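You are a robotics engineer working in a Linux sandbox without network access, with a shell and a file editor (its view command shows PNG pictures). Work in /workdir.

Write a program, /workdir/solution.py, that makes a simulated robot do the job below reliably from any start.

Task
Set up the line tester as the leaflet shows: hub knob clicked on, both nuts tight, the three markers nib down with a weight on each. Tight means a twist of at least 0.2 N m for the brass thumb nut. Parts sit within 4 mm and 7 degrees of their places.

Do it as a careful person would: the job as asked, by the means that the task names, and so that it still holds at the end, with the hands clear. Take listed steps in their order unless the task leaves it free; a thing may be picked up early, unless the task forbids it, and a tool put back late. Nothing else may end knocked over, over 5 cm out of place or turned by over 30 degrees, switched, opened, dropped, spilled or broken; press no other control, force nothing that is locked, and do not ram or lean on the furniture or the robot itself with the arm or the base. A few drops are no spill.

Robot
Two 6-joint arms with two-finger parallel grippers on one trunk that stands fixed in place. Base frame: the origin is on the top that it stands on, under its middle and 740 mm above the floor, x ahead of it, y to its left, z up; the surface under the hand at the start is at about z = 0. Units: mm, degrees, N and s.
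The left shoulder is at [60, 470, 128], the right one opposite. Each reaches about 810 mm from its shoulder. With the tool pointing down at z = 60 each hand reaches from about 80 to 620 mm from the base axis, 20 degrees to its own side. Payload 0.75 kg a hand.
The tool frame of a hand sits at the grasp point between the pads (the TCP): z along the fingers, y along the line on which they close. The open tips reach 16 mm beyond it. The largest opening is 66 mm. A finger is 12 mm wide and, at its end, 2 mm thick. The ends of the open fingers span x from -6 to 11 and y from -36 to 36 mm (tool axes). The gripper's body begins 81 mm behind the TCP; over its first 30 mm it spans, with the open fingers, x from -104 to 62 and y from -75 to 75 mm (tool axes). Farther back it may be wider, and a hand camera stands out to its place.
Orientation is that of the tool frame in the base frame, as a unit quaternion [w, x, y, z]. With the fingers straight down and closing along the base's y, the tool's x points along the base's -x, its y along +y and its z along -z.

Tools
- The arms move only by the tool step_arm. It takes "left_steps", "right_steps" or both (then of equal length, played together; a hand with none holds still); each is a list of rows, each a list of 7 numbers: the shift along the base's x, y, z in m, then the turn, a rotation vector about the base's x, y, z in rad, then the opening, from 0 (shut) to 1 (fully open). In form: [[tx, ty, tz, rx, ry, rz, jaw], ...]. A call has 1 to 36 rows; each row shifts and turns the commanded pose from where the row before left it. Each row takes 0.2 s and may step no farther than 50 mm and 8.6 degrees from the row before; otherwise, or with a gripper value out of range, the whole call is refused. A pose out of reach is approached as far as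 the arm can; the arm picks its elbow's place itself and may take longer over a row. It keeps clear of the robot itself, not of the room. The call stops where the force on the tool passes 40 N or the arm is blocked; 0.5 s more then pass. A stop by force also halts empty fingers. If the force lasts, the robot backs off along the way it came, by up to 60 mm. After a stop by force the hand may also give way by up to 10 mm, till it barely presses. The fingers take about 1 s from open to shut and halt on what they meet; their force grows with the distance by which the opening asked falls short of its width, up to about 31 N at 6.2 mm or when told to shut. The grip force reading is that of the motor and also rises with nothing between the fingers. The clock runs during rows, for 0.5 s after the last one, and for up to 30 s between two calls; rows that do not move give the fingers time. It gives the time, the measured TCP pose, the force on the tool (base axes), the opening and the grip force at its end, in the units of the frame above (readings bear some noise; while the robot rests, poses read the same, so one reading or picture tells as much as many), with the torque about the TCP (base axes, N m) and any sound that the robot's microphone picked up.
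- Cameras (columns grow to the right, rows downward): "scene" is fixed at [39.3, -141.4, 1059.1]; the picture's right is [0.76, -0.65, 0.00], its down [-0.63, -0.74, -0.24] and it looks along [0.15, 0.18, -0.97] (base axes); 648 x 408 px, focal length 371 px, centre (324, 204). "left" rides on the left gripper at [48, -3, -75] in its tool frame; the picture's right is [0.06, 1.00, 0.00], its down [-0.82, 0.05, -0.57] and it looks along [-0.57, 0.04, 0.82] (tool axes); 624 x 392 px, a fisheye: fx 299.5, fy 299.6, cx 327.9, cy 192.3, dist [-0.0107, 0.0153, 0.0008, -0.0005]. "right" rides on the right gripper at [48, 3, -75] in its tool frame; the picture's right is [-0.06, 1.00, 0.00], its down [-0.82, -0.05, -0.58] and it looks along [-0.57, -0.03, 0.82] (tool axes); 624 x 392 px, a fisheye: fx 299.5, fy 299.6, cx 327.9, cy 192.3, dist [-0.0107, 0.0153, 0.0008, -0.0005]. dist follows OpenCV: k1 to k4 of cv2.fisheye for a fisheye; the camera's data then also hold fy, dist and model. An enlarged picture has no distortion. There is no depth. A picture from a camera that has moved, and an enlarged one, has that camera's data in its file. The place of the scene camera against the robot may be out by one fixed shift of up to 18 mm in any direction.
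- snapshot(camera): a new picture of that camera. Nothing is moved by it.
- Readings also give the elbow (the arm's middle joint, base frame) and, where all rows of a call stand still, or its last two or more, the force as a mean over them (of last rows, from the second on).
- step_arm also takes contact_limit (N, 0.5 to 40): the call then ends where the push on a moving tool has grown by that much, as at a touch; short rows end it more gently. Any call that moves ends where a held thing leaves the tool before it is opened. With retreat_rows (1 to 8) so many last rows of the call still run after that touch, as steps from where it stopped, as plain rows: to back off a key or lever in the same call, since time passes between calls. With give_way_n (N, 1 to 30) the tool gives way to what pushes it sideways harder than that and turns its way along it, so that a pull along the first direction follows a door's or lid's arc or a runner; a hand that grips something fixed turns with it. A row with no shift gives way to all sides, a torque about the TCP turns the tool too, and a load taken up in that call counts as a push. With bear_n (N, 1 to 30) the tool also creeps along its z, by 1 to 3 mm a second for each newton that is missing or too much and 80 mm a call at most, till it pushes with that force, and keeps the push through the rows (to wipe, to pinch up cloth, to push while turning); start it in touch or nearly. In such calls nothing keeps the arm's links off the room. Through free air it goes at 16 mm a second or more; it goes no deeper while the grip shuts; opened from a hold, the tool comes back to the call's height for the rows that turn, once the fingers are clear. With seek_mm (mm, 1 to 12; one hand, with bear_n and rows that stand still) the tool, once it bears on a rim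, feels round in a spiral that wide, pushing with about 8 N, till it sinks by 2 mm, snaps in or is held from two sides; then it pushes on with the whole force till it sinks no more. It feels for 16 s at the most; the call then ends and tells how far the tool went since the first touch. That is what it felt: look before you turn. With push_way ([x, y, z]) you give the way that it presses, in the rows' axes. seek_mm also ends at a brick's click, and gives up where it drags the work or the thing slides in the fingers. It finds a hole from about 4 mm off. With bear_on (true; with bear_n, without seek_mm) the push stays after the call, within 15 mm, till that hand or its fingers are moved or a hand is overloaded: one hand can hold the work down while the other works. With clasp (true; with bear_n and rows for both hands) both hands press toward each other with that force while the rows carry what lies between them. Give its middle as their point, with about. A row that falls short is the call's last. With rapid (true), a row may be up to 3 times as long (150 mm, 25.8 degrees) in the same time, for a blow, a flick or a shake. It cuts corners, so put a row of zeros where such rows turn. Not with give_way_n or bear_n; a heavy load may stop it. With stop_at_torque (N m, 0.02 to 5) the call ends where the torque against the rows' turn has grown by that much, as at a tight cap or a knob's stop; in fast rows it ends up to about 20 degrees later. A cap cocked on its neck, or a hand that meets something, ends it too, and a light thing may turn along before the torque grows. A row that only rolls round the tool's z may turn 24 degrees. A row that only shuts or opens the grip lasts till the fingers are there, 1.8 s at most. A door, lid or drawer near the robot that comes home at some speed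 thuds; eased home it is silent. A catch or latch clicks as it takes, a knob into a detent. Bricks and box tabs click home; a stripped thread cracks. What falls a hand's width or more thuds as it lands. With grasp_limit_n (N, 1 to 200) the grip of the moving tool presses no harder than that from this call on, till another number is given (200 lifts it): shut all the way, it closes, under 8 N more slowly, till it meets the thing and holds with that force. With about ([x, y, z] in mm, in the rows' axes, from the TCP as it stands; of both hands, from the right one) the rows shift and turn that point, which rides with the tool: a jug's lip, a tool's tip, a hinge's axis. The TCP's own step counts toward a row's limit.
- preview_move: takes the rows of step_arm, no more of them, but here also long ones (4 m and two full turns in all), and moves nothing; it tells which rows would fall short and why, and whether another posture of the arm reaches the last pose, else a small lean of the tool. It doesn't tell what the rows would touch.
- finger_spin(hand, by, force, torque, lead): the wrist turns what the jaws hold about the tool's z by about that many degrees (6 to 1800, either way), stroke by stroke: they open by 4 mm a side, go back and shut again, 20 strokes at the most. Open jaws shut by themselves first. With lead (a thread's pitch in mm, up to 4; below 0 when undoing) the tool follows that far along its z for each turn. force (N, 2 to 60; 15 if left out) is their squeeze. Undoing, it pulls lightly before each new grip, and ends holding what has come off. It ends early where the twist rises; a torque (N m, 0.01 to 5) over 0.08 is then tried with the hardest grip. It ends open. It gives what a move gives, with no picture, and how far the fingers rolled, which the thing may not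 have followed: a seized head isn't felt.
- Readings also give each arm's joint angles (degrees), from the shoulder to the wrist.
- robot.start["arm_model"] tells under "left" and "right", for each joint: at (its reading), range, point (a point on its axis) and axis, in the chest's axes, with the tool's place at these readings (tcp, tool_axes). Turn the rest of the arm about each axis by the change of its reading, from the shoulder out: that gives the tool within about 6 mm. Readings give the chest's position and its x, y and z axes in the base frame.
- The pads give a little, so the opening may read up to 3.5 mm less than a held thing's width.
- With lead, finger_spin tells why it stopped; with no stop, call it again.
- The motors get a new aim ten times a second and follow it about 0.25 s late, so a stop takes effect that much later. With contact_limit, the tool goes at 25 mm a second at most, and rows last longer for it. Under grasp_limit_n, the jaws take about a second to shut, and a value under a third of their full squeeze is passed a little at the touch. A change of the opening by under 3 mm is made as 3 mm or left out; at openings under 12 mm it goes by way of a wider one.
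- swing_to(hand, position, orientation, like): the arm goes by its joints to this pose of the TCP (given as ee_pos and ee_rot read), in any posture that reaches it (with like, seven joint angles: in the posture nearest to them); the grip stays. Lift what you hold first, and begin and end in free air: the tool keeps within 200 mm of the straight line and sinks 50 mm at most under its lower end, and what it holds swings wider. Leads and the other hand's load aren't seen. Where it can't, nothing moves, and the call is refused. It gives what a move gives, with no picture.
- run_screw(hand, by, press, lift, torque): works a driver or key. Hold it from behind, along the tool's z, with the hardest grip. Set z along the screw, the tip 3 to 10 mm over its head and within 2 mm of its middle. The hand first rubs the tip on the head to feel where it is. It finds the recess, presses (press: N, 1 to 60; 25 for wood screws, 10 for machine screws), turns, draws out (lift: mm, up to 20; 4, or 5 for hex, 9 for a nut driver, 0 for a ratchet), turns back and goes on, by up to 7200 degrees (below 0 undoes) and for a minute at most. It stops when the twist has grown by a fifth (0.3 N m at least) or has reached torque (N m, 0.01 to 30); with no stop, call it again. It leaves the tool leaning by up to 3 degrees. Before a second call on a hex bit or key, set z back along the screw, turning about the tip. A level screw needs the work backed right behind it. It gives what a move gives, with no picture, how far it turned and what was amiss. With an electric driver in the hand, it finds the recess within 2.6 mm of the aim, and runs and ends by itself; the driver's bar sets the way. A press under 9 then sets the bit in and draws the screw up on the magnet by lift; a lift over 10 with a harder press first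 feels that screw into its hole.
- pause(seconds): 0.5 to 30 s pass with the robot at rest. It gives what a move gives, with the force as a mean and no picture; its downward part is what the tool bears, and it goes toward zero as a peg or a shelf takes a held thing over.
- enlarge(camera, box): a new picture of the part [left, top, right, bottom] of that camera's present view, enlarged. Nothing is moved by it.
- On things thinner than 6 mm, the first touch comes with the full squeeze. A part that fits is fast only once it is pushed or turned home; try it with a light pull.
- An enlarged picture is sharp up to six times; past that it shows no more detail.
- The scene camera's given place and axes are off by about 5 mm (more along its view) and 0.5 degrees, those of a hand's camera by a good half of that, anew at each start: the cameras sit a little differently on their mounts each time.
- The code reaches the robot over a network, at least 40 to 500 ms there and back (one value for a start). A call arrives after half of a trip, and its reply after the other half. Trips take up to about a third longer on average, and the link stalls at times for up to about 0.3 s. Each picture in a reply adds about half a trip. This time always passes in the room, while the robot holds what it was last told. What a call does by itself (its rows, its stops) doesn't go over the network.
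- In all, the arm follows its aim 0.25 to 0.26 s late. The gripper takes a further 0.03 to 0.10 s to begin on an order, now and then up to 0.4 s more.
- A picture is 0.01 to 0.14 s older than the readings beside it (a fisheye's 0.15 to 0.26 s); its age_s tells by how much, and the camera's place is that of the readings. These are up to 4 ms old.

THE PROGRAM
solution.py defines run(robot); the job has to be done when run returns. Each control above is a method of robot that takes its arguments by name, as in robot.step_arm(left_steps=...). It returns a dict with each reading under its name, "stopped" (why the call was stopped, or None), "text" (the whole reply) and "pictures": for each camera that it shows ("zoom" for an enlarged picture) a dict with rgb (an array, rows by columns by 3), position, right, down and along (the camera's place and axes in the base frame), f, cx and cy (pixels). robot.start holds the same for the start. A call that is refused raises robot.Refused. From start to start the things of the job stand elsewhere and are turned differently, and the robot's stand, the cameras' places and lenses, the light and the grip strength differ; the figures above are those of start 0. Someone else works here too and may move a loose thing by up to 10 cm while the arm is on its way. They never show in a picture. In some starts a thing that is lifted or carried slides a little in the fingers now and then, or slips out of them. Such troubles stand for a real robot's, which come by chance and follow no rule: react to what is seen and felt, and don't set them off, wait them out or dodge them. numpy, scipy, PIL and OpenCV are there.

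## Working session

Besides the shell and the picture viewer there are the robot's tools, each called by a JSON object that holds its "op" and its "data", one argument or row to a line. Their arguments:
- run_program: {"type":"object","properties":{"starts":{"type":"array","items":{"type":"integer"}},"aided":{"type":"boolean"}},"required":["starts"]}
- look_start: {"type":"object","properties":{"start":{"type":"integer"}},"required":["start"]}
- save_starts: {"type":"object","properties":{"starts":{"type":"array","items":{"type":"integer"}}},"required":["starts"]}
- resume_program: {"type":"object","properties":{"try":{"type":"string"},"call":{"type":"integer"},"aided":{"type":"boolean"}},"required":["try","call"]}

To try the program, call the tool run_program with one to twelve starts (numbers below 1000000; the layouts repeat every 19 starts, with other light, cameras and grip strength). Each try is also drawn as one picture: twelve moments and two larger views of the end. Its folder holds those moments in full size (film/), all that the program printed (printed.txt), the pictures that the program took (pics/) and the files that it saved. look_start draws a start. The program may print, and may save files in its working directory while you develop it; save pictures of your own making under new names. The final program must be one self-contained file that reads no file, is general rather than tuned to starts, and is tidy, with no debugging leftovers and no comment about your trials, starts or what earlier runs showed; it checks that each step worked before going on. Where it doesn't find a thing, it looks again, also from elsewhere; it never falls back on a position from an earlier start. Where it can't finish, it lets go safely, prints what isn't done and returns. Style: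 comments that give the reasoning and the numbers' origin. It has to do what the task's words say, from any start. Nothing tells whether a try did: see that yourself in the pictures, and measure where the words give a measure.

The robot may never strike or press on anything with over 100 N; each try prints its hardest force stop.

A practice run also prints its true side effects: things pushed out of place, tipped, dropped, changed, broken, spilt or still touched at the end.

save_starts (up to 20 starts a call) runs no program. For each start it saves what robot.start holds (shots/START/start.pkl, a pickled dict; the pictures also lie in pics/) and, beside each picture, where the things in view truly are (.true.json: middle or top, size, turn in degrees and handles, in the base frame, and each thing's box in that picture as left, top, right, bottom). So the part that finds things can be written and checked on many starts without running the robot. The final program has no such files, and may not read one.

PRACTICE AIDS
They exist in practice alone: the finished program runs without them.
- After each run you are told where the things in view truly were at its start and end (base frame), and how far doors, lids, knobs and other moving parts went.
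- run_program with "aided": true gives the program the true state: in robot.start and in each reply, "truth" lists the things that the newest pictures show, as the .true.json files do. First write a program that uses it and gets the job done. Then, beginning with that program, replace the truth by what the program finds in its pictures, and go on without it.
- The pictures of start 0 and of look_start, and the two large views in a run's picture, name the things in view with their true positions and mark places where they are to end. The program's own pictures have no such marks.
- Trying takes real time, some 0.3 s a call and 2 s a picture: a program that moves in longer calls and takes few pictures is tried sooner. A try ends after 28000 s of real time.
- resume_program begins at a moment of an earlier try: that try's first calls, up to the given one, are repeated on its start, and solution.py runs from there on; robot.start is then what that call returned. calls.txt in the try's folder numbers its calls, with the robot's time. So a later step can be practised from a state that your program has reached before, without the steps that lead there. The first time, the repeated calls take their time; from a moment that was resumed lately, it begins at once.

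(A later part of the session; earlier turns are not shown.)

```bash
cd /workdir; cat src/70_job.py
```

```text
# ---------------------------------------------------------------------------
# Handling: taking a part, and putting it on. Each is measured in the hand's own camera just before
# the last few cm, so that the arm's errors cancel.
# ---------------------------------------------------------------------------

STROKE = 165 * DEG  # the last joint stops at 175 degrees either way
# Readings of twist, in N m: the 0.2 asked for plus the wrist's friction, and that with a third to spare.
TIGHT, AMPLE = 0.235, 0.3
PLAY = 1.5  # mm by which the bush's play lets a weight lean off when its marker's nib is right in the middle


class Fitter:
    def __init__(self, bench):
        self.bench, self.planner = bench, Planner(bench)

    def go_to(self, hand, tool, like=Hand.REST):
        self.bench.rest(self.bench.other(hand))
        self.bench.travel(hand, hand.joints_for(tool, like))

    def is_barred(self, hand, tool):
        """Whether the robot would not let the hand come down to a pose that is next to its own body."""
        bench, q = self.bench, hand.joints_for(tool, hand.REST)
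        if bench.gaps(*hand.skin(q, OPEN), bench.furniture[1:]).min() > 15:
            return False
        for each in bench.hands:
            bench.rest(each)
        descent = [hand.joints_for(shift(z=z) @ tool, q) for z in (35, 20, 0)]
        way = bench.route(hand, descent[0])[0]
        return not hand.would_follow(way[::len(way) // 30 + 1] + descent)

    def best_hand(self, part, choice):
        """The hand that has the easiest way to one of these holds on a part that is in place, and its tool's pose."""
        _, tool, hand = min(((*self.planner.station(hand, part, part.T, hold, 35, 2), hand) for hand in self.bench.hands
                             for hold in choice if suits(hand, part.kind, hold)), key=lambda entry: entry[0])
        if tool is None:
            raise Trouble(f'no way to the {part.name}')
        return hand, tool

    def settle(self, hand, tool, within, point=PAD, tries=6, run_up=12):
        """Brings the tool down to a pose until a point of it is within so many mm, sideways."""
        for k in range(tries):
            hand.approach(tool, run_up)
            miss = apply(hand.T, point) - apply(tool, point)
            if length(miss[:2]) < within * (1 + k / 8) and abs(miss[2]) < 2:
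                break

    def measure(self, hand, part, mm=3, up=np.inf):
        """Fits a resting part in a fresh close-up. Where it is, 70 % of its edges show, or 45 % if it is polished.

        One picture tells the distance only by the part's size, so its height may be held to within up mm.
        """
        believed, level = part.T, part.centre[2]
        view = hand.look(part.centre, 55 + part.size)
        fit = refit(part, view, self.bench.things(part), leeway(part, mm))
        sight, change = part.centre - view.eye, part.centre[2] - level
        found = fit.share >= (0.3 if part.kind is WEIGHT else 0.4)
        part.T = pose(sight / sight[2] * (np.clip(change, -up, up) - change)) @ part.T if found else believed
        return found

    def check_grip(self, hand, part=None):
        """The pads give, so the opening reads up to 3.5 mm less than the part's width."""
        part = part or hand.part
        if not max(span(part, hand.hold) - 8, 0.5) < hand.width < span(part, hand.hold) + 3:
            raise Trouble(f'the {part.name} is not squarely in the fingers')

    def measure_hold(self, hand):
        """Fits the part between the fingers: it can slide along the pads and swivel between them."""
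        self.check_grip(hand)
        part = hand.part
        view = hand.look(apply(hand.T @ hand.hold, part.middle), 45 + part.size)
        x, y, z = hand.T[:3, :3].T
        pad = apply(hand.T, PAD)
        moves = freedom([3 * x, 0.5 * y, 3 * z], np.array([0.5 * x, 5 * y, 0.5 * z]) * DEG)
        moves[:, :3] += np.cross(moves[:, 3:], part.centre - pad)
        believed, best = part.T, 0.4
        for swivel in (0, 15, -15, 30, -30, 45, -45, 60, -60):
            part.T = twist(np.r_[0, 0, 0, swivel * DEG * y], pad) @ believed
            share = refit(part, view, self.bench.things(part), moves).share - 0.1 * bool(swivel)
            if share > best:
                best, hand.hold = share, inv(hand.T) @ part.T
            if best > 0.6:
                break
        part.T = hand.T @ hand.hold

    def over(self, part, tool):
        """How far the tool must rise for the fingertips to be level with the part's top."""
        return apply(part.T, part.corners)[:, 2].max() - apply(tool, PAD)[2] + 9

    def grip(self, hand, part, tool):
        grip, over = inv(part.T) @ tool, self.over(part, tool)
        hand.jaw = min(OPEN, span(part, inv(grip)) + SPARE)
        self.go_to(hand, shift(z=over + 20) @ tool)
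        if not self.measure(hand, part, up=3 if self.bench.locate(hand) else 7):
            raise Trouble(f'the {part.name} is not where it was')
        tool = part.T @ grip
        self.settle(hand, shift(z=over + 3) @ tool, 1.2)
        hand.glide(tool)
        miss = hand.T[:3, 3] - tool[:3, 3]
        if length(miss) > 7:
            raise Trouble(f'something is in the way beside the {part.name}')
        if length(miss[:2]) > 1.4 or abs(miss[2]) > 2:
            self.settle(hand, tool, 1.4, tries=3)
        hand.set_jaw(0)
        hand.hold = inv(hand.T) @ part.T
        self.check_grip(hand, part)
        hand.part, hand.source, hand.taken_at = part, part.T, tool
        # The pads centre the part, and square its axis (the bridge's length) to themselves.
        middle, axis = apply(hand.hold, part.middle), hand.hold[:3, 1 if part.kind is BRIDGE else 2]
        square = axis * (Y if abs(axis[1]) > 0.7 else X + Z)
        hand.hold = twist(np.r_[-middle * Y, rotvec(align(axis, square))], middle) @ hand.hold

    def draw_out(self, hand):
        """Slides the gripped part 5 mm clear of a flat one above it, such as the card, which it would lift along."""
        part, start = hand.part, shift(z=3) @ hand.taken_at
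        roofs = [other for other in self.bench.parts if other.kind in FLAT and other.T[2, 3] > part.centre[2]]
        column = np.vstack([apply(part.T, part.corners) + z * Z for z in range(0, 80, 2)])
        steps = (step for far in range(0, 60, 3) for step in circle(far, 0, 16)[0]
                 if all(roof.distance(column + step).min() > 5 for roof in roofs))

        def cost(step):
            return length(step) - 3 * self.bench.clearance(hand, hand.joints_for(pose(step) @ start))
        if np.any(shortest := list(itertools.islice(steps, 12))):
            aside = pose(min(shortest, key=cost))
            hand.glide(aside @ start, 4)
            hand.source, hand.taken_at = aside @ hand.source, aside @ hand.taken_at

    def pick(self, hand, part, tool):
        self.grip(hand, part, tool)
        self.draw_out(hand)
        hand.glide(shift(z=self.bench.rise(part)) @ hand.taken_at, still=3)
        if (hand.aim - hand.T)[2, 3] > 15:  # friction and the heaviest part leave it 11 mm behind
            hand.glide(hand.taken_at)
            hand.part = None
            raise Trouble(f'the {part.name} is held fast')
        self.measure_hold(hand)

    def lower(self, hand, tool, depth, point):
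        """Lowers the last depth mm to a pose. Where the part stands on a rim, it is led round in small circles.

        The arm is soft, 0.45 N a mm, so a command 3 to 20 mm too deep is a light push. A weight
        gets no circles: through its marker they would turn the turntable under the other two.
        """
        radii = () if hand.part.kind is WEIGHT else (1, 1.9, 2.8)
        for level in [level for level in (depth - 8, depth - 26) if level > 0] + [-3]:
            hand.glide(shift(z=level) @ tool, 6)
            for radius in (*radii, None):
                if (apply(hand.T, point) - apply(tool, point))[2] < max(level, -0.5) + 4:
                    break
                if radius is None:
                    return False
                turns = np.arange(1, 12) * np.pi / 4
                hand.follow([hand.joints_for(shift(radius * np.cos(a), radius * np.sin(a), level) @ tool)
                             for a in turns] + [hand.joints_for(shift(z=level) @ tool)])
        return True

    def hover(self, hand, tool, mouth, rise):
        """A pose above tool, drawn aside no farther than it takes for the camera to see the mouth past the part."""
        rim, above = mouth + circle(10, 0, 16)[0], shift(z=rise) @ tool
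        options = []
        for aside in range(-40, 41, 8) if hand.part.size < 40 else [0]:
            T = pose(aside * unit(tool[:3, 0] * [1, 1, 0])) @ above
            q, eye = hand.calibration.joints_for(T), apply(T, hand.mount[:3, 3])
            if not aside or hand.kinematics.room(q) > 2 and self.bench.clearance(hand, q) > 10:
                hidden = hand.part.at(T @ hand.hold).hides(rim, eye) | hand.body().at(T).hides(rim, eye)
                options.append((hidden.mean() + abs(aside) / 100, T))
        return min(options, key=lambda option: option[0])[1]

    def tool_for(self, hand, part, place, hold, rise):
        for slack in (1, 3, 6):
            tool = self.planner.station(hand, part, place, hold, rise, slack)[1]
            if tool is not None:
                return tool
        raise Trouble(f'the {part.name} sits too far askew in the fingers')

    def displacement(self, hand, host, mouth):
        """How far a host seems to be off its place, at its mouth and at its middle; these differ where it leans."""
        if not host:
            return np.zeros((2, 3))
        before, points = host.T, np.array([mouth, np.r_[mouth[:2], host.centre[2]]])
        self.measure(hand, host, 1.5)
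        motion, host.T = host.T @ inv(before), before
        return apply(motion, points) - points

    def put(self, hand, place, depth=0, host=None):
        """Lowers the held part to a place, of which the last depth mm are on or in the host."""
        part, mouth = hand.part, apply(place, depth * Z)
        for _ in range(4):
            planned = self.tool_for(hand, part, place, hand.hold, depth + 15)
            aim = planned @ hand.hold
            self.go_to(hand, self.hover(hand, planned, mouth, depth + 20))
            self.bench.locate(hand)
            self.measure_hold(hand)
            tool, foot = aim @ inv(hand.hold), hand.hold[:3, 3]
            if angle(tool[:3, 2], planned[:3, 2]) > 5 * DEG:
                continue  # the part has swivelled; 5 degrees swing the palm by its 7 mm of room
            entry, end = (pose(step) @ tool for step in self.displacement(hand, host, mouth))
            hand.approach(shift(z=depth + 10) @ entry)
            if not depth:
                return hand.glide(shift(z=-3) @ end, 6)
            self.settle(hand, shift(z=depth + 4) @ entry, 0.6, foot)
            if self.lower(hand, end, depth, foot):
                return
            hand.glide(shift(z=depth + 20) @ end)
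        raise Trouble(f'the {part.name} does not go down onto its place')

    def let_go(self, hand, fall=0):
        """Opens, rises clear, and looks where the part has come to rest."""
        part, hand.part = hand.part, None
        part.T = hand.T @ hand.hold
        hand.set_jaw(span(part, hand.hold) + SPARE)
        hand.glide(shift(z=self.over(part, hand.T) + 20) @ hand.aim, still=3)
        part.T = shift(z=-fall) @ part.T
        if not self.measure(hand, part):
            raise Trouble(f'the {part.name} is not where it was put')
        self.bench.ground(part, 8)

    def straighten(self, hand, lean):
        """Leads a marker by its weight, lifted just off it, to the other side, which drags the nib to the middle."""
        weight, hand.part = hand.part, None  # it stays on its marker, whatever happens
        foot, way = hand.hold[:3, 3], -unit(lean)
        goal = hand.source[:3, 3] + (length(lean) + PLAY) * way
        hand.glide(shift(z=5) @ hand.aim)
        # The last 2 mm are crept, since going too far drags the nib too far.
        tool = pose(goal - 2 * way + 5 * Z, align(hand.source[:3, 2], Z) @ hand.source[:3, :3]) @ inv(hand.hold)
        for _ in range(8):
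            hand.glide(tool, 2, 2)
            short = (goal - apply(hand.T, foot)) * (X + Y)
            if short @ way < 0.4:
                break
            tool = pose(min(0.7, 1 / length(short)) * short) @ tool
        hand.part = weight

    def press_home(self, knob):
        """Presses on the knob's top with the shut fingers; gripped by its sides, it slides in them first."""
        hold = pose(TIP, ry(np.pi)) @ shift(z=-knob.height)
        for force in (27, 30, 30):
            if any(hand.snaps for hand in self.bench.hands):
                return
            hand, tool = self.best_hand(knob, [hold])
            self.go_to(hand, shift(z=25) @ tool)
            hand.set_jaw(0)
            self.settle(hand, shift(z=5) @ tool, 2, TIP)
            hand.glide(shift(z=-2) @ tool, 3)
            hand.play([np.zeros(6)] * 25, bear_n=force, push_way=[0, 0, -1])
            hand.lose_track()
            hand.get_in_step()
            hand.glide(shift(z=25) @ tool)
            hand.set_jaw(knob.width + SPARE)
            if not self.measure(hand, knob):
                raise Trouble('the hub knob is not on the hub')
        if not any(hand.snaps for hand in self.bench.hands):
            print('The hub knob was not heard to click, but it has borne 30 N; a push fit takes 25 N at the most.')

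    def grip_anew(self, hand, nut, off):
        """Lets go of a nut, turns the wrist back, and takes the nut again so far off the wrist's axis."""
        self.check_grip(hand, nut)
        hand.set_jaw(NUT.width + SPARE)
        hand.get_in_step()
        hand.roll(-STROKE - hand.wanted[5], still=2)
        self.measure(hand, nut, 1.5, up=1)
        plumb = align(hand.aim[:3, 2], -Z) @ hand.aim[:3, :3]
        tool = pose(nut.T[:3, 3], plumb) @ shift(-off, 0, -PAD[2] - NUT.grips[0])
        miss = (hand.T - tool)[:3, 3]
        if length(miss[:2]) > 7:
            raise Trouble('the nut is no longer between the fingers')
        if length(miss[:2]) > 1.2 or abs(miss[2]) > 2:
            self.settle(hand, tool, 1.2)
        hand.slacken()
        hand.set_jaw(0)
        self.check_grip(hand, nut)

    def wring(self, hand):
        """Turns on by single degrees till the twist is ample or the pads have done their best. Returns its peak.

        The nut has twelve flats, and slipping pads bear most as they ride up from one: once in 30
        degrees, plus the 15 that the nut gives. A reading scatters by 0.02 N m, so five are averaged.
        """
        twists, most = collections.deque(maxlen=5), 0
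        for _ in range(45):
            hand.roll(DEG)
            twists.append(hand.twist)
            most = max(most, sum(twists) / 5)
            if most > AMPLE:
                break
        return most

    def tighten(self, hand, seat, height):
        """Runs the held nut down that height in strokes of the wrist, slowly at the end, and twists it tight."""
        nut, hand.part, enough = hand.part, None, AMPLE  # from here on it hangs on its post, whatever happens
        nut.T = seat
        for _ in range(20):
            before = hand.q[5]
            runs = hand.roll(STROKE - before, 15 if height > 1.3 * PITCH else 5, stop_at_torque=0.17)
            height -= (hand.q[5] - before) / (2 * np.pi) * PITCH
            nut.T = shift(*nut.T[:2, 3], seat[2, 3] + max(height, 0))
            if not runs:
                self.grip_anew(hand, nut, PAD[0])
                if (most := self.wring(hand)) > enough:
                    break
                enough = max(enough - 0.02, TIGHT)
            self.grip_anew(hand, nut, 0)
        else:
            raise Trouble('the nut does not get tight')
        hand.part, hand.hold = nut, inv(hand.T) @ nut.T
        print(f'A nut is tight: the wrist read {most:.2f} N m.')

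    def pick_card(self, hand, card, hold, tool):
        """Pinches the rim from above at a slant, and lets the card tip into line with the pads as it rises."""
        back = backward(tool)
        hand.jaw = CARD_TAKE
        self.go_to(hand, pose(26 * back + 25 * Z) @ tool, hand.LEVEL)
        self.bench.locate(hand)
        grip = inv(card.T) @ tool
        if not self.measure(hand, card):
            raise Trouble('the card is not where it was')
        tool = card.T @ grip
        self.settle(hand, pose(22 * back) @ tool, 2)
        hand.glide(tool, 5)
        hand.set_jaw(0)
        hand.part, hand.hold, hand.source, hand.taken_at = card, hold, card.T, tool
        pad, pivot = apply(tool, PAD), card.centre - STAND_RADIUS * back
        tip = rotvec(align(card.T[:3, 2], (tool @ hold)[:3, 2]))
        arc = [pose(pivot - pad + rot(share * tip) @ (pad - pivot)) @ tool for share in eased(10)]
        hand.follow([hand.joints_for(T) for T in arc], 0)
        lowest = apply(arc[-1] @ hold, card.corners)[:, 2].min()
        hand.glide(shift(z=25 + max(0, BOARD_TOP - lowest)) @ arc[-1])
        self.check_grip(hand)

    def watch_card(self, hand, watcher):
        """The holding hand's camera sees the card edge on, so the other hand looks for it."""
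        self.check_grip(hand)
        card = hand.part
        card.T = hand.T @ hand.hold
        view = watcher.look(card.centre, 115)
        view.screens.append(hand.body())
        if refit(card, view, self.bench.things(card), any_way(4, 1.5)).share < 0.4:
            raise Trouble('the card does not show where the fingers should have it')
        hand.hold = inv(hand.T) @ card.T

    def thread_card(self, hand, watcher, aim):
        """Lowers the tilted card till its far rim lies on the turntable, and draws its hole against the hub."""
        for _ in range(5):
            self.watch_card(hand, watcher)
            self.settle(hand, shift(z=10) @ aim @ inv(hand.hold), 0.6, hand.hold[:3, 3])
            self.watch_card(hand, watcher)
            tool = aim @ inv(hand.hold)
            hand.glide(shift(z=-1) @ tool, 4, 2)
            self.watch_card(hand, watcher)
            miss = (hand.part.T - aim)[:3, 3]
            if length(miss[:2]) < 1.5 and miss[2] < 2.5:  # the hole's play and the hub's bevel make 2 mm
                return hand.glide(pose(1.2 * backward(tool) - 2 * Z) @ tool, 1, 2)
        raise Trouble('the card does not go over the hub')

    def card_has_sunk(self, watcher, card, back):
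        """Whether the near rim has followed the lower finger down, or the card hangs on the hub's top."""
        held, fits = card.T, []
        far_rim = (held[:3, 3] - 78 * back) * [1, 1, 0] + 37 * Z
        for tip in (0, 4, 7.5, 11):
            card.T = twist(np.r_[0, 0, 0, tip * DEG * np.cross(Z, back)], far_rim) @ held
            view = fits[0][2] if fits else watcher.look(card.centre, 115)
            view.screens = [watcher.body(), self.bench.other(watcher).body()]
            fits.append((refit(card, view, self.bench.things(card), any_way(2, 1.5)).share, card.T, view))
        card.T = max(fits, key=lambda fit: fit[0])[1]
        return card.T[2, 3] < min(held[2, 3] - 4, 53)

    def put_card(self, hand, seat):
        """Threads the card over the hub, lets the near rim down by opening, and draws the finger out from under it."""
        bench, card, watcher = self.bench, hand.part, self.bench.other(hand)
        tool = self.planner.card_place(hand, seat, hand.hold, [card], 4)[1]
        if tool is None:
            raise Trouble('no room for the hand beside the turntable')
        aim = tool @ hand.hold
        self.go_to(hand, shift(z=25) @ tool, hand.LEVEL)
        card.T = hand.T @ hand.hold
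        post = bench.vantage(watcher, aim[:3, 3], 260, (85, 78, 71, 64, 57, 50))
        if post is None:
            raise Trouble('no place from which to watch the card')
        watcher.jaw = OPEN
        bench.travel(watcher, post)
        bench.locate(watcher)
        for _ in range(4):
            self.thread_card(hand, watcher, aim)
            for opening in (14, CARD_LEAVE):
                hand.set_jaw(opening)
            if self.card_has_sunk(watcher, card, backward(tool)):
                break
            hand.set_jaw(0)
        else:
            raise Trouble('the card hangs on the hub')
        hand.part, card.T = None, seat
        hand.glide(pose(26 * backward(tool)) @ hand.aim, 4, 3)
        if not self.measure(watcher, card):
            raise Trouble('the card does not lie on the turntable')

    def set_aside(self, hand):
        """Sets the held part down where that is easiest: where it came from, or on a free spot."""
        part = hand.part
        if hand.T[2, 3] < 220:  # it may still be on a post
            hand.glide(shift(z=self.bench.rise(part.at(hand.T @ hand.hold))) @ hand.aim)
        places = [hand.source] + self.planner.free_places(part, part.kind not in FLAT)
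        costs = [self.planner.station(hand, part, T, hand.hold, 35)[0] + 3 * (T is not hand.source) for T in places]
        place = places[np.argmin(costs)]
        rise = self.bench.rise(part.at(place))
        self.put(hand, place, rise - 20 if rise > 40 else 0)
        self.let_go(hand)

    def take_back(self, hand):
        """Undoes the pick without measuring; the arm is soft enough for a part that has slid."""
        like = hand.LEVEL if hand.part.kind is CARD else hand.REST
        self.go_to(hand, shift(z=self.bench.rise(hand.part.at(hand.source)) + 25) @ hand.taken_at, like)
        hand.glide(hand.taken_at, 5)

    def free(self, hand):
        """Empties a hand without dropping anything, and takes it out of the way."""
        for way in (self.set_aside, self.take_back):
            if hand.part and (way == self.take_back if hand.part.kind is CARD else hand.width > 2):
                with contextlib.suppress(Trouble):
                    way(hand)
        hand.part = None
        if not hand.jaw:
            hand.set_jaw(hand.width + SPARE)
        for step in [26 * backward(hand.T)] * int(abs(hand.T[2, 1]) > 0.5) + [40 * Z] * int(hand.T[2, 3] < 220):
            with contextlib.suppress(Trouble):
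                hand.glide(pose(step) @ hand.aim)
        self.bench.rest(hand)
```

View /workdir/tmp/m.png

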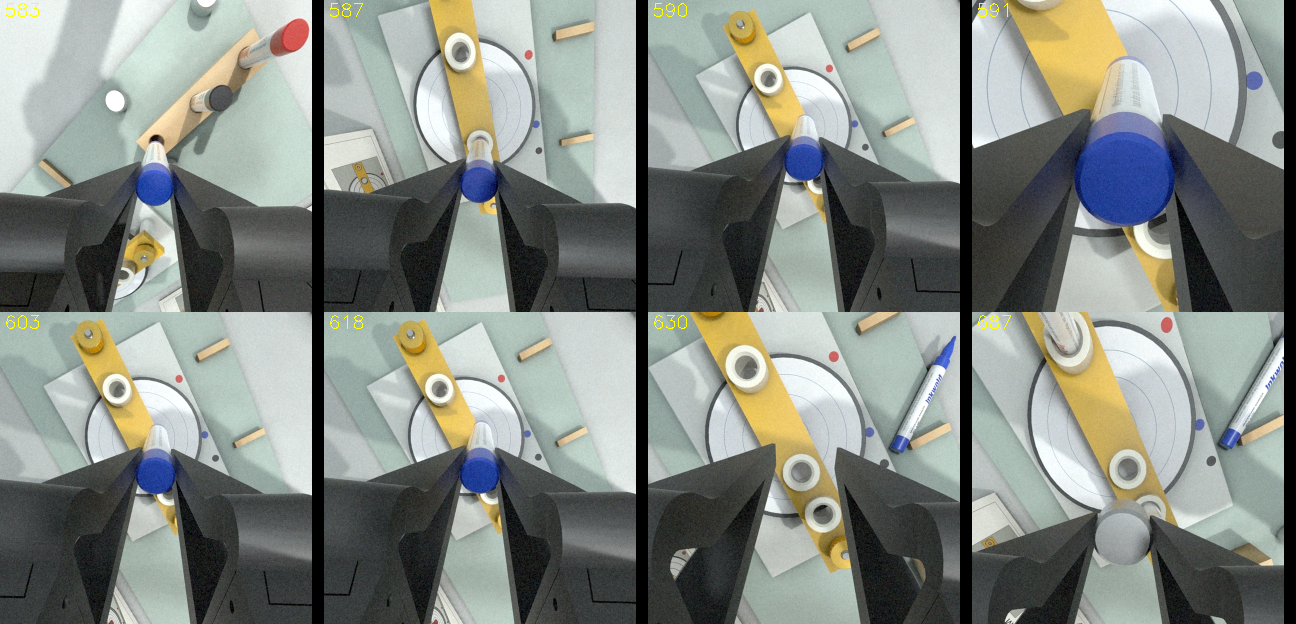

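```bash
cd /workdir; cat src/50_bench.py
```

```text
# ---------------------------------------------------------------------------
# The bench: what stands where, and the ways of the hands over it.
# ---------------------------------------------------------------------------

ODD_POSTURES = 1.2  # mm by which close-ups disagree, since they are taken with the wrist far round
# Where parts are looked for, as the middle and half the size in the tester's frame: the board with
# 100 mm round it, and all that the arms reach, back to the mast.
NEAR, FAR = ((-20, 0), (280, 480)), ((-75, 0), (335, 600))


class Trunk(Body):
    """A fixed part of the robot. By preview_move, a hand is kept 0 to 14 mm off it, as it happens to be turned."""

    def distance(self, points):
        beyond = super().distance(points) - 14
        return np.maximum(beyond, beyond / 4)  # so that a plan in need may try those 14 mm


class Bench:
    def __init__(self, robot):
        self.robot = robot
        self.hands = [Hand(robot, side) for side in ('right', 'left')]
        self.frame = None  # the tester's pose at the start
        self.scene = self.correction = None  # the fixed camera's view, and how far it is from its given place
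        self.landmarks, self.holders, self.parts = [], [], []
        self.feared = []  # where missing parts may be; the hands keep clear of these too
        self.dots = collections.Counter()  # how often each hole's dot was seen in each colour
        self.chance = np.random.default_rng(0)  # so that a second search looks from other places
        # The top itself, the mast over the base frame's origin, and the arms' feet.
        self.furniture = [Body([TOP]), Trunk([Drum(50, 0, 30), Drum(20, 30, 700)])]
        self.furniture += [Trunk([Drum(110, 0, 72), Drum(64, 72, 160)], pose(hand.kinematics.shoulder * [1, 1, 0]))
                           for hand in self.hands]

    @property
    def plate(self):
        return self.landmarks[1]

    def things(self, but=None):
        return [body for body in self.landmarks + self.holders + self.parts if body is not but]

    def other(self, hand):
        return self.hands[hand is self.hands[0]]

    def gaps(self, points, room, obstacles):
        """The least distance from the points to each obstacle that is within 30 mm or so."""
        gaps = [30.0]
        for body in obstacles:
            near = np.linalg.norm(points - body.centre, axis=1) < body.size + room + 30
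            if near.any():
                gaps.append((body.distance(points[near]) - room[near]).min())
        return np.array(gaps)

    def clearance(self, hand, q):
        points, room = hand.skin(q, hand.width if hand.part else max(hand.jaw, hand.width))
        if hand.part:
            load = apply(hand.calibration.true_pose(q) @ hand.hold, surface(hand.part.kind))
            points, room = np.vstack([points, load]), np.r_[room, np.zeros(len(load))]
        other = self.other(hand)
        obstacles = self.things(hand.part) + self.feared + self.furniture + [other.body(), *other.links()]
        return self.gaps(points, room, obstacles).min()

    def raised(self, hand, q, level):
        """The posture with the tool lifted to that level, and drawn in as far as reach demands."""
        T = hand.calibration.true_pose(q)
        if T[2, 3] < level:
            inward = unit((hand.kinematics.shoulder - T[:3, 3]) * [1, 1, 0])
            for pull in range(0, 200, 15):
                lifted = hand.calibration.joints_for(pose(pull * inward + (level - T[2, 3]) * Z) @ T, q, 1)
                if hand.kinematics.room(lifted) > 2:
                    return lifted
            return q - np.array([0, (level - T[2, 3]) / 400, 0, 0, 0, 0])
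        return q

    def detours(self, hand, goal):
        """Lists of postures to go through: ever higher ones, then with the arm folded up, as past the mast."""
        folded = [np.r_[q[0], (hand.REST if q[4] > 0 else hand.LEVEL)[1:]] for q in (hand.wanted, goal)]
        ways = [(level, []) for level in (0, 110, 150, 190, 230, 270, 320, 370)]
        ways += itertools.product((0, 200, 300), (folded[:1], folded[1:], folded))
        for level, via in ways:
            yield [self.raised(hand, hand.wanted, level), *via, self.raised(hand, goal, level)]

    def bent(self, hand, q):
        other = q + self.chance.normal(0, 6 * DEG, 6)
        return other if hand.kinematics.room(other) > 2 else q

    def route(self, hand, goal):
        """The lowest way to a posture that keeps 20 mm from everything (less near its ends), and its shortfall.

        A shortfall of 1 leaves 4 mm in the open, and uses up the palm's own 7 mm of room near the ends.
        Where all detours are tight, the best of them is bent at random till it is not.
        """
        ends = [(hand.calibration.true_pose(q)[:3, 3], self.clearance(hand, q)) for q in (hand.wanted, goal)]
        detours, least, best_via, best_way = self.detours(hand, goal), np.inf, [], None
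        for k in range(120):
            via = next(detours, None) or [self.bent(hand, q) for q in best_via]
            stops = [hand.wanted, *via, goal]
            way = [q for a, b in zip(stops, stops[1:]) for q in hand.swing(a, b)] or [goal]
            short = 0
            for q in way:
                here = hand.calibration.true_pose(q)[:3, 3]
                wanted = min(20, *(gap - 2 + 0.1 * length(here - end) for end, gap in ends))
                short = max(short, (wanted - self.clearance(hand, q)) / (8 + 0.4 * max(wanted, 0)))
                if short >= least:
                    break
            else:
                least, best_via, best_way = short, via, way
            if least <= 0.002 * k:
                break
        return best_way, least

    def travel(self, hand, goal):
        hand.get_in_step()
        if goal[4] * hand.wanted[4] < 0:  # rows cannot be trusted through a straight wrist
            this, that = (hand.REST, hand.LEVEL) if goal[4] < 0 else (hand.LEVEL, hand.REST)
            self.travel(hand, this)
            if not hand.swing_to(that):
                raise Trouble(f'the {hand.side} wrist does not bend over')
        way, short = self.route(hand, goal)
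        if short > 1:
            raise NoWay(f'no free way for the {hand.side} arm')
        hand.trim = hand.trim / 2
        hand.follow(way, 3)

    def rest(self, hand):
        if length(hand.wanted - hand.REST) > 0.05:
            self.travel(hand, hand.REST)

    def register(self, view, doubt):
        """Moves a view to where the board and the base plate fit it. Returns the fit."""
        given, fits = view.T, []
        points, tangents = visible_edges(view, self.landmarks, self.holders + self.parts)
        if len(points) < 25:
            return None
        about, moves = doubt
        miss = np.sqrt(sum(np.mean(np.sum((view.project(apply(twist(move, about), points))
                                           - view.project(points)) ** 2, axis=1)) for move in moves))
        starts = search_turn(view, points, tangents, min(10, 3 * miss / view.f / DEG)) if miss > 6 else []
        screens = view.screens
        for start in [np.eye(4), *starts]:
            motion = start
            for blur in (np.clip(2 * miss, 2.5, 7), 2):
                view.T, view.screens = inv(motion) @ given, [body.at(inv(motion) @ body.T) for body in screens]
                sight = (view, *visible_edges(view, self.landmarks, self.holders + self.parts, margin=1))
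                fit = Fit([sight], 3 * moves, about, blur)
                motion = motion @ fit.motion
            surprise = length(np.linalg.solve(moves.T, difference(motion @ pose(about), pose(about)))) ** 2
            fits.append((fit, motion, surprise))
        # A shadow can pass for the board's edge, so a large correction needs many edges behind it.
        fit, motion, surprise = max(fits, key=lambda entry: entry[0].hits.sum() - entry[2] / 2)
        if fit.share < 0.4 or fit.hits.sum() < 20 + surprise:
            fit, motion = None, np.eye(4)
        view.T, view.screens = inv(motion) @ given, [body.at(inv(motion) @ body.T) for body in screens]
        return fit

    def locate(self, hand):
        """Learns from the tester in a wide picture where the hand truly is. Returns whether it could."""
        view = hand.picture(AHEAD, 0.95)
        view.screens.append(self.other(hand).body())
        fit = self.register(view, (hand.T[:3, 3], hand.calibration.doubt(hand.q)))
        if fit:
            hand.calibration.learn(hand.q, view.T @ inv(hand.mount), (1 + 300 / fit.hits.sum()) * fit.spread)
        return fit is not None

    def find_tester(self, view):
        """Tries the board and the plate in every place within reach, facing the robot within 40 degrees."""
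        edges = [line_ for body in (BOARD, PLATE) for line_ in body.shapes[0].edges(None, body.size / 16)]
        points, tangents = map(np.vstack, zip(*edges))
        maps = edge_maps(view, max(3, 11 * view.f / length(view.eye - 350 * X)))
        places = np.stack(np.meshgrid(np.arange(180, 560, 7), np.arange(-300, 300, 7), [0]), -1).reshape(-1, 1, 3)
        found = []
        for yaw in np.arange(-40, 40.1, 1.25) * DEG:
            score = edge_scores(view, maps, *view.normals(places + points @ rz(yaw).T, tangents @ rz(yaw).T)).mean(1)
            found.append((score.max(), pose(places[score.argmax(), 0], rz(yaw))))
        fits = []
        for _, frame in sorted(found, key=lambda entry: -entry[0])[:5]:
            sight = (view, *visible_edges(view, [BOARD.at(frame), PLATE.at(frame)], spacing=4))
            fit = Fit([sight], freedom(np.eye(3) * 15, np.diag([0.7, 0.7, 2]) * DEG), frame[:3, 3], 3)
            moved = fit.motion @ frame
            fits.append((fit.share, pose(moved[:3, 3] * [1, 1, 0], rz(np.arctan2(moved[1, 0], moved[0, 0])))))
        share, frame = max(fits, key=lambda entry: entry[0])
        if share > 0.45:
            self.frame, self.landmarks = frame, [BOARD.at(frame), PLATE.at(frame)]
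            self.holders = [body.at(frame) for body in HOLDERS + KEEP_OFF]
            self.furniture[0] = Body([TOP, *WALLS], frame)
        return share > 0.45

    def overview(self):
        view = View(self.robot.snapshot(camera='scene')['pictures']['scene'])
        view.screens = self.arms()
        return view

    def look_for_tester(self):
        """With the arms at rest, then swung in, so that they hide other things and their own cameras help."""
        for inward in (0, 25, 50):
            for hand, side in zip(self.hands, (1, -1)):
                self.travel(hand, hand.REST + [side * inward * DEG, 0, 0, 0, 0, 0])
            views = [self.overview()] + [hand.picture(AHEAD, 0.95) for hand in self.hands if inward]
            if any(map(self.find_tester, views)):
                return
        raise Trouble('the tester is not to be seen')

    def vantage(self, hand, point, distance, slopes, swerve=0):
        """A posture from which the camera sees a point clear of the fingers, at the first slope that allows it."""
        toward = point - hand.kinematics.shoulder
        heading = rz(np.arctan2(toward[1], toward[0]) + swerve * DEG)
        for slope in slopes:
            eye = point - distance * (heading @ ry((90 + slope) * DEG))[:, 2]
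            axes = heading @ ry((103 + slope) * DEG)
            q = hand.calibration.joints_for(pose(eye - axes @ hand.mount[:3, 3], axes), rounds=1)
            if eye[0] > 30 and hand.kinematics.room(q) > 5 and self.clearance(hand, q) > 20:
                return q
        return None

    def tour(self, hand, side, area):
        """Seven postures that between them show one half of an area best; the first is over the plate."""
        (x, _), (deep, wide) = area
        rows, columns = range(x - deep + 20, x + deep, 25), range(0, side * wide, side * 25)
        points = apply(self.frame, list(itertools.product(rows, columns, [25])))
        spots = [(apply(self.frame, (-130, side * 110, 0)), 0)]
        spots += itertools.product(self.chance.choice(points, 30, replace=False), (-80, 0, 80))
        options = []
        for spot, swerve in spots:
            q = self.vantage(hand, spot, 335, (80, 68, 56), swerve)
            if q is not None:
                camera = hand.calibration.true_pose(q) @ hand.mount
                local = apply(inv(camera), points)
                seen = np.all(np.abs(local[:, :2] - AHEAD[:2] * local[:, 2:]) < (0.95, 0.29) * local[:, 2:], axis=1)
                for body in self.holders:
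                    seen[seen] = ~body.hides(points[seen], camera[:3, 3], 8)
                options.append((q, seen))
        # Parts mostly lie on the board or next to it, unless they have been missed there.
        # Each further view of a place is worth a third.
        worth, stops = np.where(self.landmarks[0].distance(points) < 50, 1 if area is NEAR else 0.1, 0.4), []
        for k in range(min(7, len(options))):
            q, seen = max(options, key=lambda option: worth @ option[1]) if k else options[0]
            worth = np.where(seen, worth / 3, worth)
            stops.append(q)
        for k in range(1, len(stops)):
            stops[k:] = sorted(stops[k:], key=lambda q: length((q - stops[k - 1]) * [2, 2, 2, 1, 1, 1]))
        return stops

    def arms(self):
        return [body for hand in self.hands for body in (hand.body(), *hand.links())]

    def from_above(self, point, radius):
        """The fixed camera's picture of so many mm round a point, or None if that is out of its view."""
        half = radius * self.scene.f / apply(inv(self.scene.T), point)[2] * self.scene.size / self.scene.size[1]
        box = np.clip(self.scene.project(point) + [-half, half], 0, self.scene.size)
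        if np.any(box[1] - box[0] < 30):
            return None
        view = View(self.robot.enlarge(camera='scene', box=box.astype(int).ravel().tolist())['pictures']['zoom'])
        view.T, view.screens = self.correction @ view.T, self.arms()
        return view

    def scene_views(self, area):
        self.scene = self.overview()
        given = self.scene.T
        self.register(self.scene, (self.frame[:3, 3], any_way(8, 0.4)))
        self.correction = self.scene.T @ inv(given)
        rows, last = ([-20], 330) if area is NEAR else ([-280, -20, 180], 550)
        spots = apply(self.frame, list(itertools.product(rows, range(-last, last + 1, 220), [0])))
        views = [view for spot in spots if (view := self.from_above(spot, 210))]
        fit = Fit([(view, *visible_edges(view, self.landmarks, self.holders + self.parts)) for view in views],
                  any_way(4, 0.3), self.frame[:3, 3], 2.5)
        self.correction = inv(fit.motion) @ self.correction
        for view in views:
            view.T = inv(fit.motion) @ view.T
        return views

    def follow_plate(self):
        """The base plate stands loose and slides at about 5 N, with all that is on it.

        With the arms at rest, the fixed camera sees the same edges by which it was itself located.
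        """
        for hand in self.hands:
            self.rest(hand)
        view, plate = self.from_above(self.plate.centre, 180), self.plate
        sight = (view, *visible_edges(view, [plate], self.things(plate), 4, margin=4))
        fits = [Fit([sight], freedom([5 * X, 5 * Y], [3 * DEG * Z]), plate.centre, blur) for blur in (2, 6, 14)]
        fit = max(fits, key=lambda fit: fit.share)
        moved = np.abs(apply(fit.motion @ plate.T - plate.T, plate.corners)).max()
        if fit.share > 0.5 and fit.count > 60 and moved > 0.8:
            for body in [plate, *(part for part in self.parts if part.mounted)]:
                body.T = fit.motion @ body.T
        return fit

    def hand_views(self, hand, postures):
        """From each posture, three pictures side by side."""
        views, hand.jaw = [], OPEN
        for q in postures:
            try:
                self.travel(hand, q)
            except NoWay:
                continue
            if hand.mount is hand.given_mount:
                hand.find_own_fingers()
            self.locate(hand)
            views += [(hand.picture(AHEAD + x * X, 0.37), hand.q) for x in (-0.66, 0, 0.66)]
        for view, q in views:  # by now the arm is better known than it was at the first pictures
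            T = hand.calibration.true_pose(q, hand.calibration.lasting_state())
            view.T, view.screens = T @ hand.mount, [hand.body().at(T)]
        return [view for view, _ in views]

    def heights(self, points, bodies):
        """The top of the highest of these level bodies under each point."""
        top = np.zeros(len(points))
        for body in bodies:
            for shape in body.solids:
                z = shape.hulls[0][:, 2].max()
                over = shape.distance(apply(inv(body.T), points) * [1, 1, 0] + (z - 0.1) * Z) < 0
                top[over] = np.maximum(top[over], body.T[2, 3] + z)
        return top

    def rise(self, part):
        """How far a part is lifted straight up, to come clear of a block or a post that holds it."""
        points = apply(part.T, surface(part.kind))
        fixed = [body for body in self.things(part) if body not in self.parts or body.mounted]
        return max(35, self.heights(points, fixed).max() - points[:, 2].min() + 20)

    def is_borne(self, part):
        """Whether a part rests on something, propped up if it leans, give or take half the board's thickness."""
        points = apply(part.T, surface(part.kind))
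        solid = [self.furniture[0], self.landmarks[0], self.holders[-1]]  # the top, the board and the leaflet
        if part.kind not in MARKERS.values():
            solid.append(self.holders[0])  # only markers stand in the block
        if min(body.distance(points).min() for body in solid) < -4.4:
            return False
        if part.kind in (CARD, TURNTABLE):  # these hide what they lie on
            return True
        gap = np.min([body.distance(points) for body in [self.furniture[0], *self.things(part), *self.feared]], axis=0)
        propped = np.ptp(points[gap < gap.min() + 3.5, 2]) > 5.5
        return gap.min() < 4.5 and (propped or not 0.12 < abs(part.T[2, 2]) < 0.99)

    def fit_resting(self, part, views, slack):
        fit = fit_part(part, views, self.things(part), leeway(part, 4), max(2.5, 5 * slack), slack)
        if 0.98 < abs(part.T[2, 2]) < 0.9999 and part.size < 40:  # small parts lean by 20 degrees or not at all
            upright = align(part.T[:3, 2], np.sign(part.T[2, 2]) * Z)
            part.T = twist(np.r_[0, 0, 0, rotvec(upright)], part.centre) @ part.T
            fit = fit_part(part, views, self.things(part), leeway(part, 2), 5 * slack, slack)
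        self.ground(part)
        return fit

    def ground(self, part, within=4.5):
        """What a small part rests on tells its height better than pictures from above do."""
        gap = apply(part.T, part.corners)[:, 2].min() - self.heights(part.centre[None], self.landmarks)[0]
        if -7 < gap < within and part.size < 40 and not 0.12 < abs(part.T[2, 2]) < 0.99:
            part.T = shift(z=-gap) @ part.T

    def find_parts(self, views, kinds, area, seldom=False, suspect=None):
        """What may be a missing part of these kinds in an area, the likeliest first. A suspect is fitted as well."""
        kinds = [kind for kind in kinds if self.missing(kind)]
        if not kinds:
            return []
        grid = np.stack(np.meshgrid(*(np.arange(m - h, m + h, CELL) for m, h in zip(*area)), indexing='ij'), -1)
        cells = apply(self.frame, np.insert(grid, 2, 0, axis=2).reshape(-1, 3))
        level = [part for part in self.parts if part.kind in FLAT]
        tops = cells + (self.heights(cells, self.landmarks + self.holders + level)[:, None] + 14) * Z
        shown = [view.shows(tops, self.things() + self.furniture[1:], border=12) for view in views]
        for view in views:
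            view.explain(self.things())
        # Pictures from the same place tell the same, so a cell counts in the one it is most central in.
        off = [np.where(mask, np.abs(view.project(tops) / view.size - 0.5).max(1), 9)
               for view, mask in zip(views, shown)]
        for (a, view), (b, other) in itertools.permutations(enumerate(views), 2):
            if length(view.eye - other.eye) < 20:
                shown[a] &= off[a] <= off[b]
        free = np.all([body.distance(tops) > 12 for body in self.holders[len(HOLDERS):]]
                      + [Body.distance(body, tops) > 0 for body in self.furniture[1:]], axis=0)
        shown = [(mask & free).reshape(grid.shape[:2]) for mask in shown]
        cells[:, 2] = self.heights(cells, self.landmarks + level)
        facing = np.arctan2(self.frame[1, 0], self.frame[0, 0])
        stances = [kind.at(resting(kind, tilt * DEG, facing + 2 * np.pi * k / count, lift * Z)) for kind in kinds
                   for tilt, lift, count in [*kind.stances, *(kind.seldom if seldom else ())] for k in range(count)]
        guesses = list(likely_parts(views, stances, cells.reshape(*grid.shape[:2], 3), shown, 3 if suspect else 9))
        found = []
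        for guess, seen_in in guesses + [(suspect, views)] * bool(suspect):
            for part in look_alikes(guess):
                fit = self.fit_resting(part, seen_in, ODD_POSTURES if suspect else 0.4)
                part.evidence = fit.evidence / len(seen_in) ** 0.5
                if part.evidence > -8 and self.is_borne(part):
                    found.append(part)
        return sorted(found, key=lambda part: -part.evidence)

    def admit(self, part):
        """Adds a part to the known ones, if one of its kind is missing and its place is free."""
        points = apply(part.T, surface(part.kind))
        if self.missing(part.kind) and all(other.distance(points).min() > -3 for other in self.parts):
            self.parts.append(part)
        return part in self.parts

    def missing(self, kind):
        return kind.count - sum(part.kind is kind for part in self.parts)

    def look_round(self, area):
        """Pictures of an area from all three cameras. The dots on the base plate are read from them, too."""
        views = []
        for hand, side in zip(self.hands, (-1, 1)):
            self.rest(self.other(hand))
            views += self.hand_views(hand, self.tour(hand, side, area))
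        self.rest(self.hands[1])
        views += self.scene_views(area)
        for view, y in itertools.product(views, HOLES):
            dot = apply(self.plate.T, circle(2, PLATE_TOP + 0.5, 8, (DOT_X, y))[0])
            if view.shows(dot, self.things(), 1).all():
                self.dots[y, view.colour(dot)] += 1
        return views

    def survey(self):
        """Finds all loose parts anew. If one is missing, the search is widened."""
        views = self.look_round(NEAR)
        self.feared = [part.kind.at(part.T) for part in self.parts if not part.mounted]
        self.feared += [kind.at(self.frame @ pose(hole)) for hole in BLOCK_HOLES for kind in MARKERS.values()]
        self.parts = [part for part in self.parts if part.mounted]
        self.identify(views, NEAR)
        views.clear()  # they take 300 MB
        if any(map(self.missing, FLAT + SMALL)):
            self.identify(self.look_round(FAR), FAR)

    def identify(self, views, area):
        """Large parts first: what is found no longer distracts from the rest, hence the repeats."""
        inspected = []

        def weigh(suspects):
            def is_new(part):
                return all(length(part.centre - spot) > 14 for spot in inspected)
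            while admitted := [part for part in suspects if is_new(part) and self.admit(part)]:
                suspects = [part for part in suspects if part not in admitted and len(inspected) < 14]
                # Chance likenesses reach an evidence of about 10; which end is which shows only from near.
                for part in admitted:
                    if part.evidence < 14 or abs(part.T[2, 2]) < 0.99:
                        inspected.append(part.centre)
                        self.inspect(part)

        for kinds, seldom, least in ((FLAT, False, 2), (FLAT, True, 2), (SMALL, False, 6), (SMALL, False, 4)):
            weigh([part for part in self.find_parts(views, kinds, area, seldom) if part.evidence > least])
        weigh(self.feared)
        weigh(self.find_parts(views, SMALL, area, True))
        self.feared = [part for part in self.feared if self.missing(part.kind) and part not in self.parts]

    def close_views(self, part):
        """Pictures of a part from three sides, as far apart as the nearer arm can manage."""
        hand = min(self.hands, key=lambda hand: length(hand.kinematics.shoulder - part.centre))
        self.rest(self.other(hand))
        views, ways, hand.jaw = [], [], OPEN
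        postures = [self.vantage(hand, part.centre, 190 + part.size, slopes, swerve)
                    for slopes in ((52, 64), (78, 90)) for swerve in range(-105, 106, 35)]
        eyes = [(q, (hand.calibration.true_pose(q) @ hand.mount)[:3, 3]) for q in postures if q is not None]
        eyes = [(q, unit(eye - part.centre)) for q, eye in eyes if not any(
            body.hides(part.centre[None] + 12 * unit(eye - part.centre), eye, 3)[0] for body in self.things(part)[1:])]
        for _ in range(min(3, len(eyes))):
            q, way = max(eyes, key=lambda eye: min((angle(eye[1], way) for way in ways),
                                                   default=abs(eye[1] @ part.T[:3, 2])))
            ways.append(way)
            with contextlib.suppress(NoWay):
                self.travel(hand, q)
                self.locate(hand)
                views.append(hand.look(part.centre, 60 + part.size))
        return views

    def refine(self, view, groups, about):
        """Places a close view by each group of things in turn, in the end to about 0.4 mm."""
        for group in groups:
            sight = (view, *visible_edges(view, group, self.things(), margin=1))
            view.T = inv(Fit([sight], any_way(1.5, 0.3), about, 5).motion) @ view.T
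        return view

    def confirm(self, part, guesses, views, slack=ODD_POSTURES):
        """Whether close views show the part within a few mm of one of these poses. Corrects its pose."""
        views, fits = [view for view in views if view.inside(view.project(part.centre))], []
        for view in views:
            view.explain(self.things(part))
        for guess in map(part.at, guesses):
            fit = fit_part(guess, views, self.things(part), any_way(2, 2), 7, slack)
            fits.append((fit, guess.T))
        fit, part.T = max(fits, key=lambda entry: entry[0].evidence)
        part.evidence = fit.evidence / max(len(views), 3) ** 0.5
        return part.evidence > 10

    def inspect(self, part):
        """Looks closely at a doubtful part, and puts in its place what is truly there, if anything."""
        views = self.close_views(part)
        self.parts.remove(part)
        area = apply(inv(self.frame), part.centre), (36, 36)
        found = self.find_parts(views, FLAT if part.kind in FLAT else SMALL, area, True, part) if views else []
        found += [part] * bool(not views or part.evidence > 20)  # twice the best chance likeness
        any(self.admit(other) for other in found if other.evidence > 10)
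```

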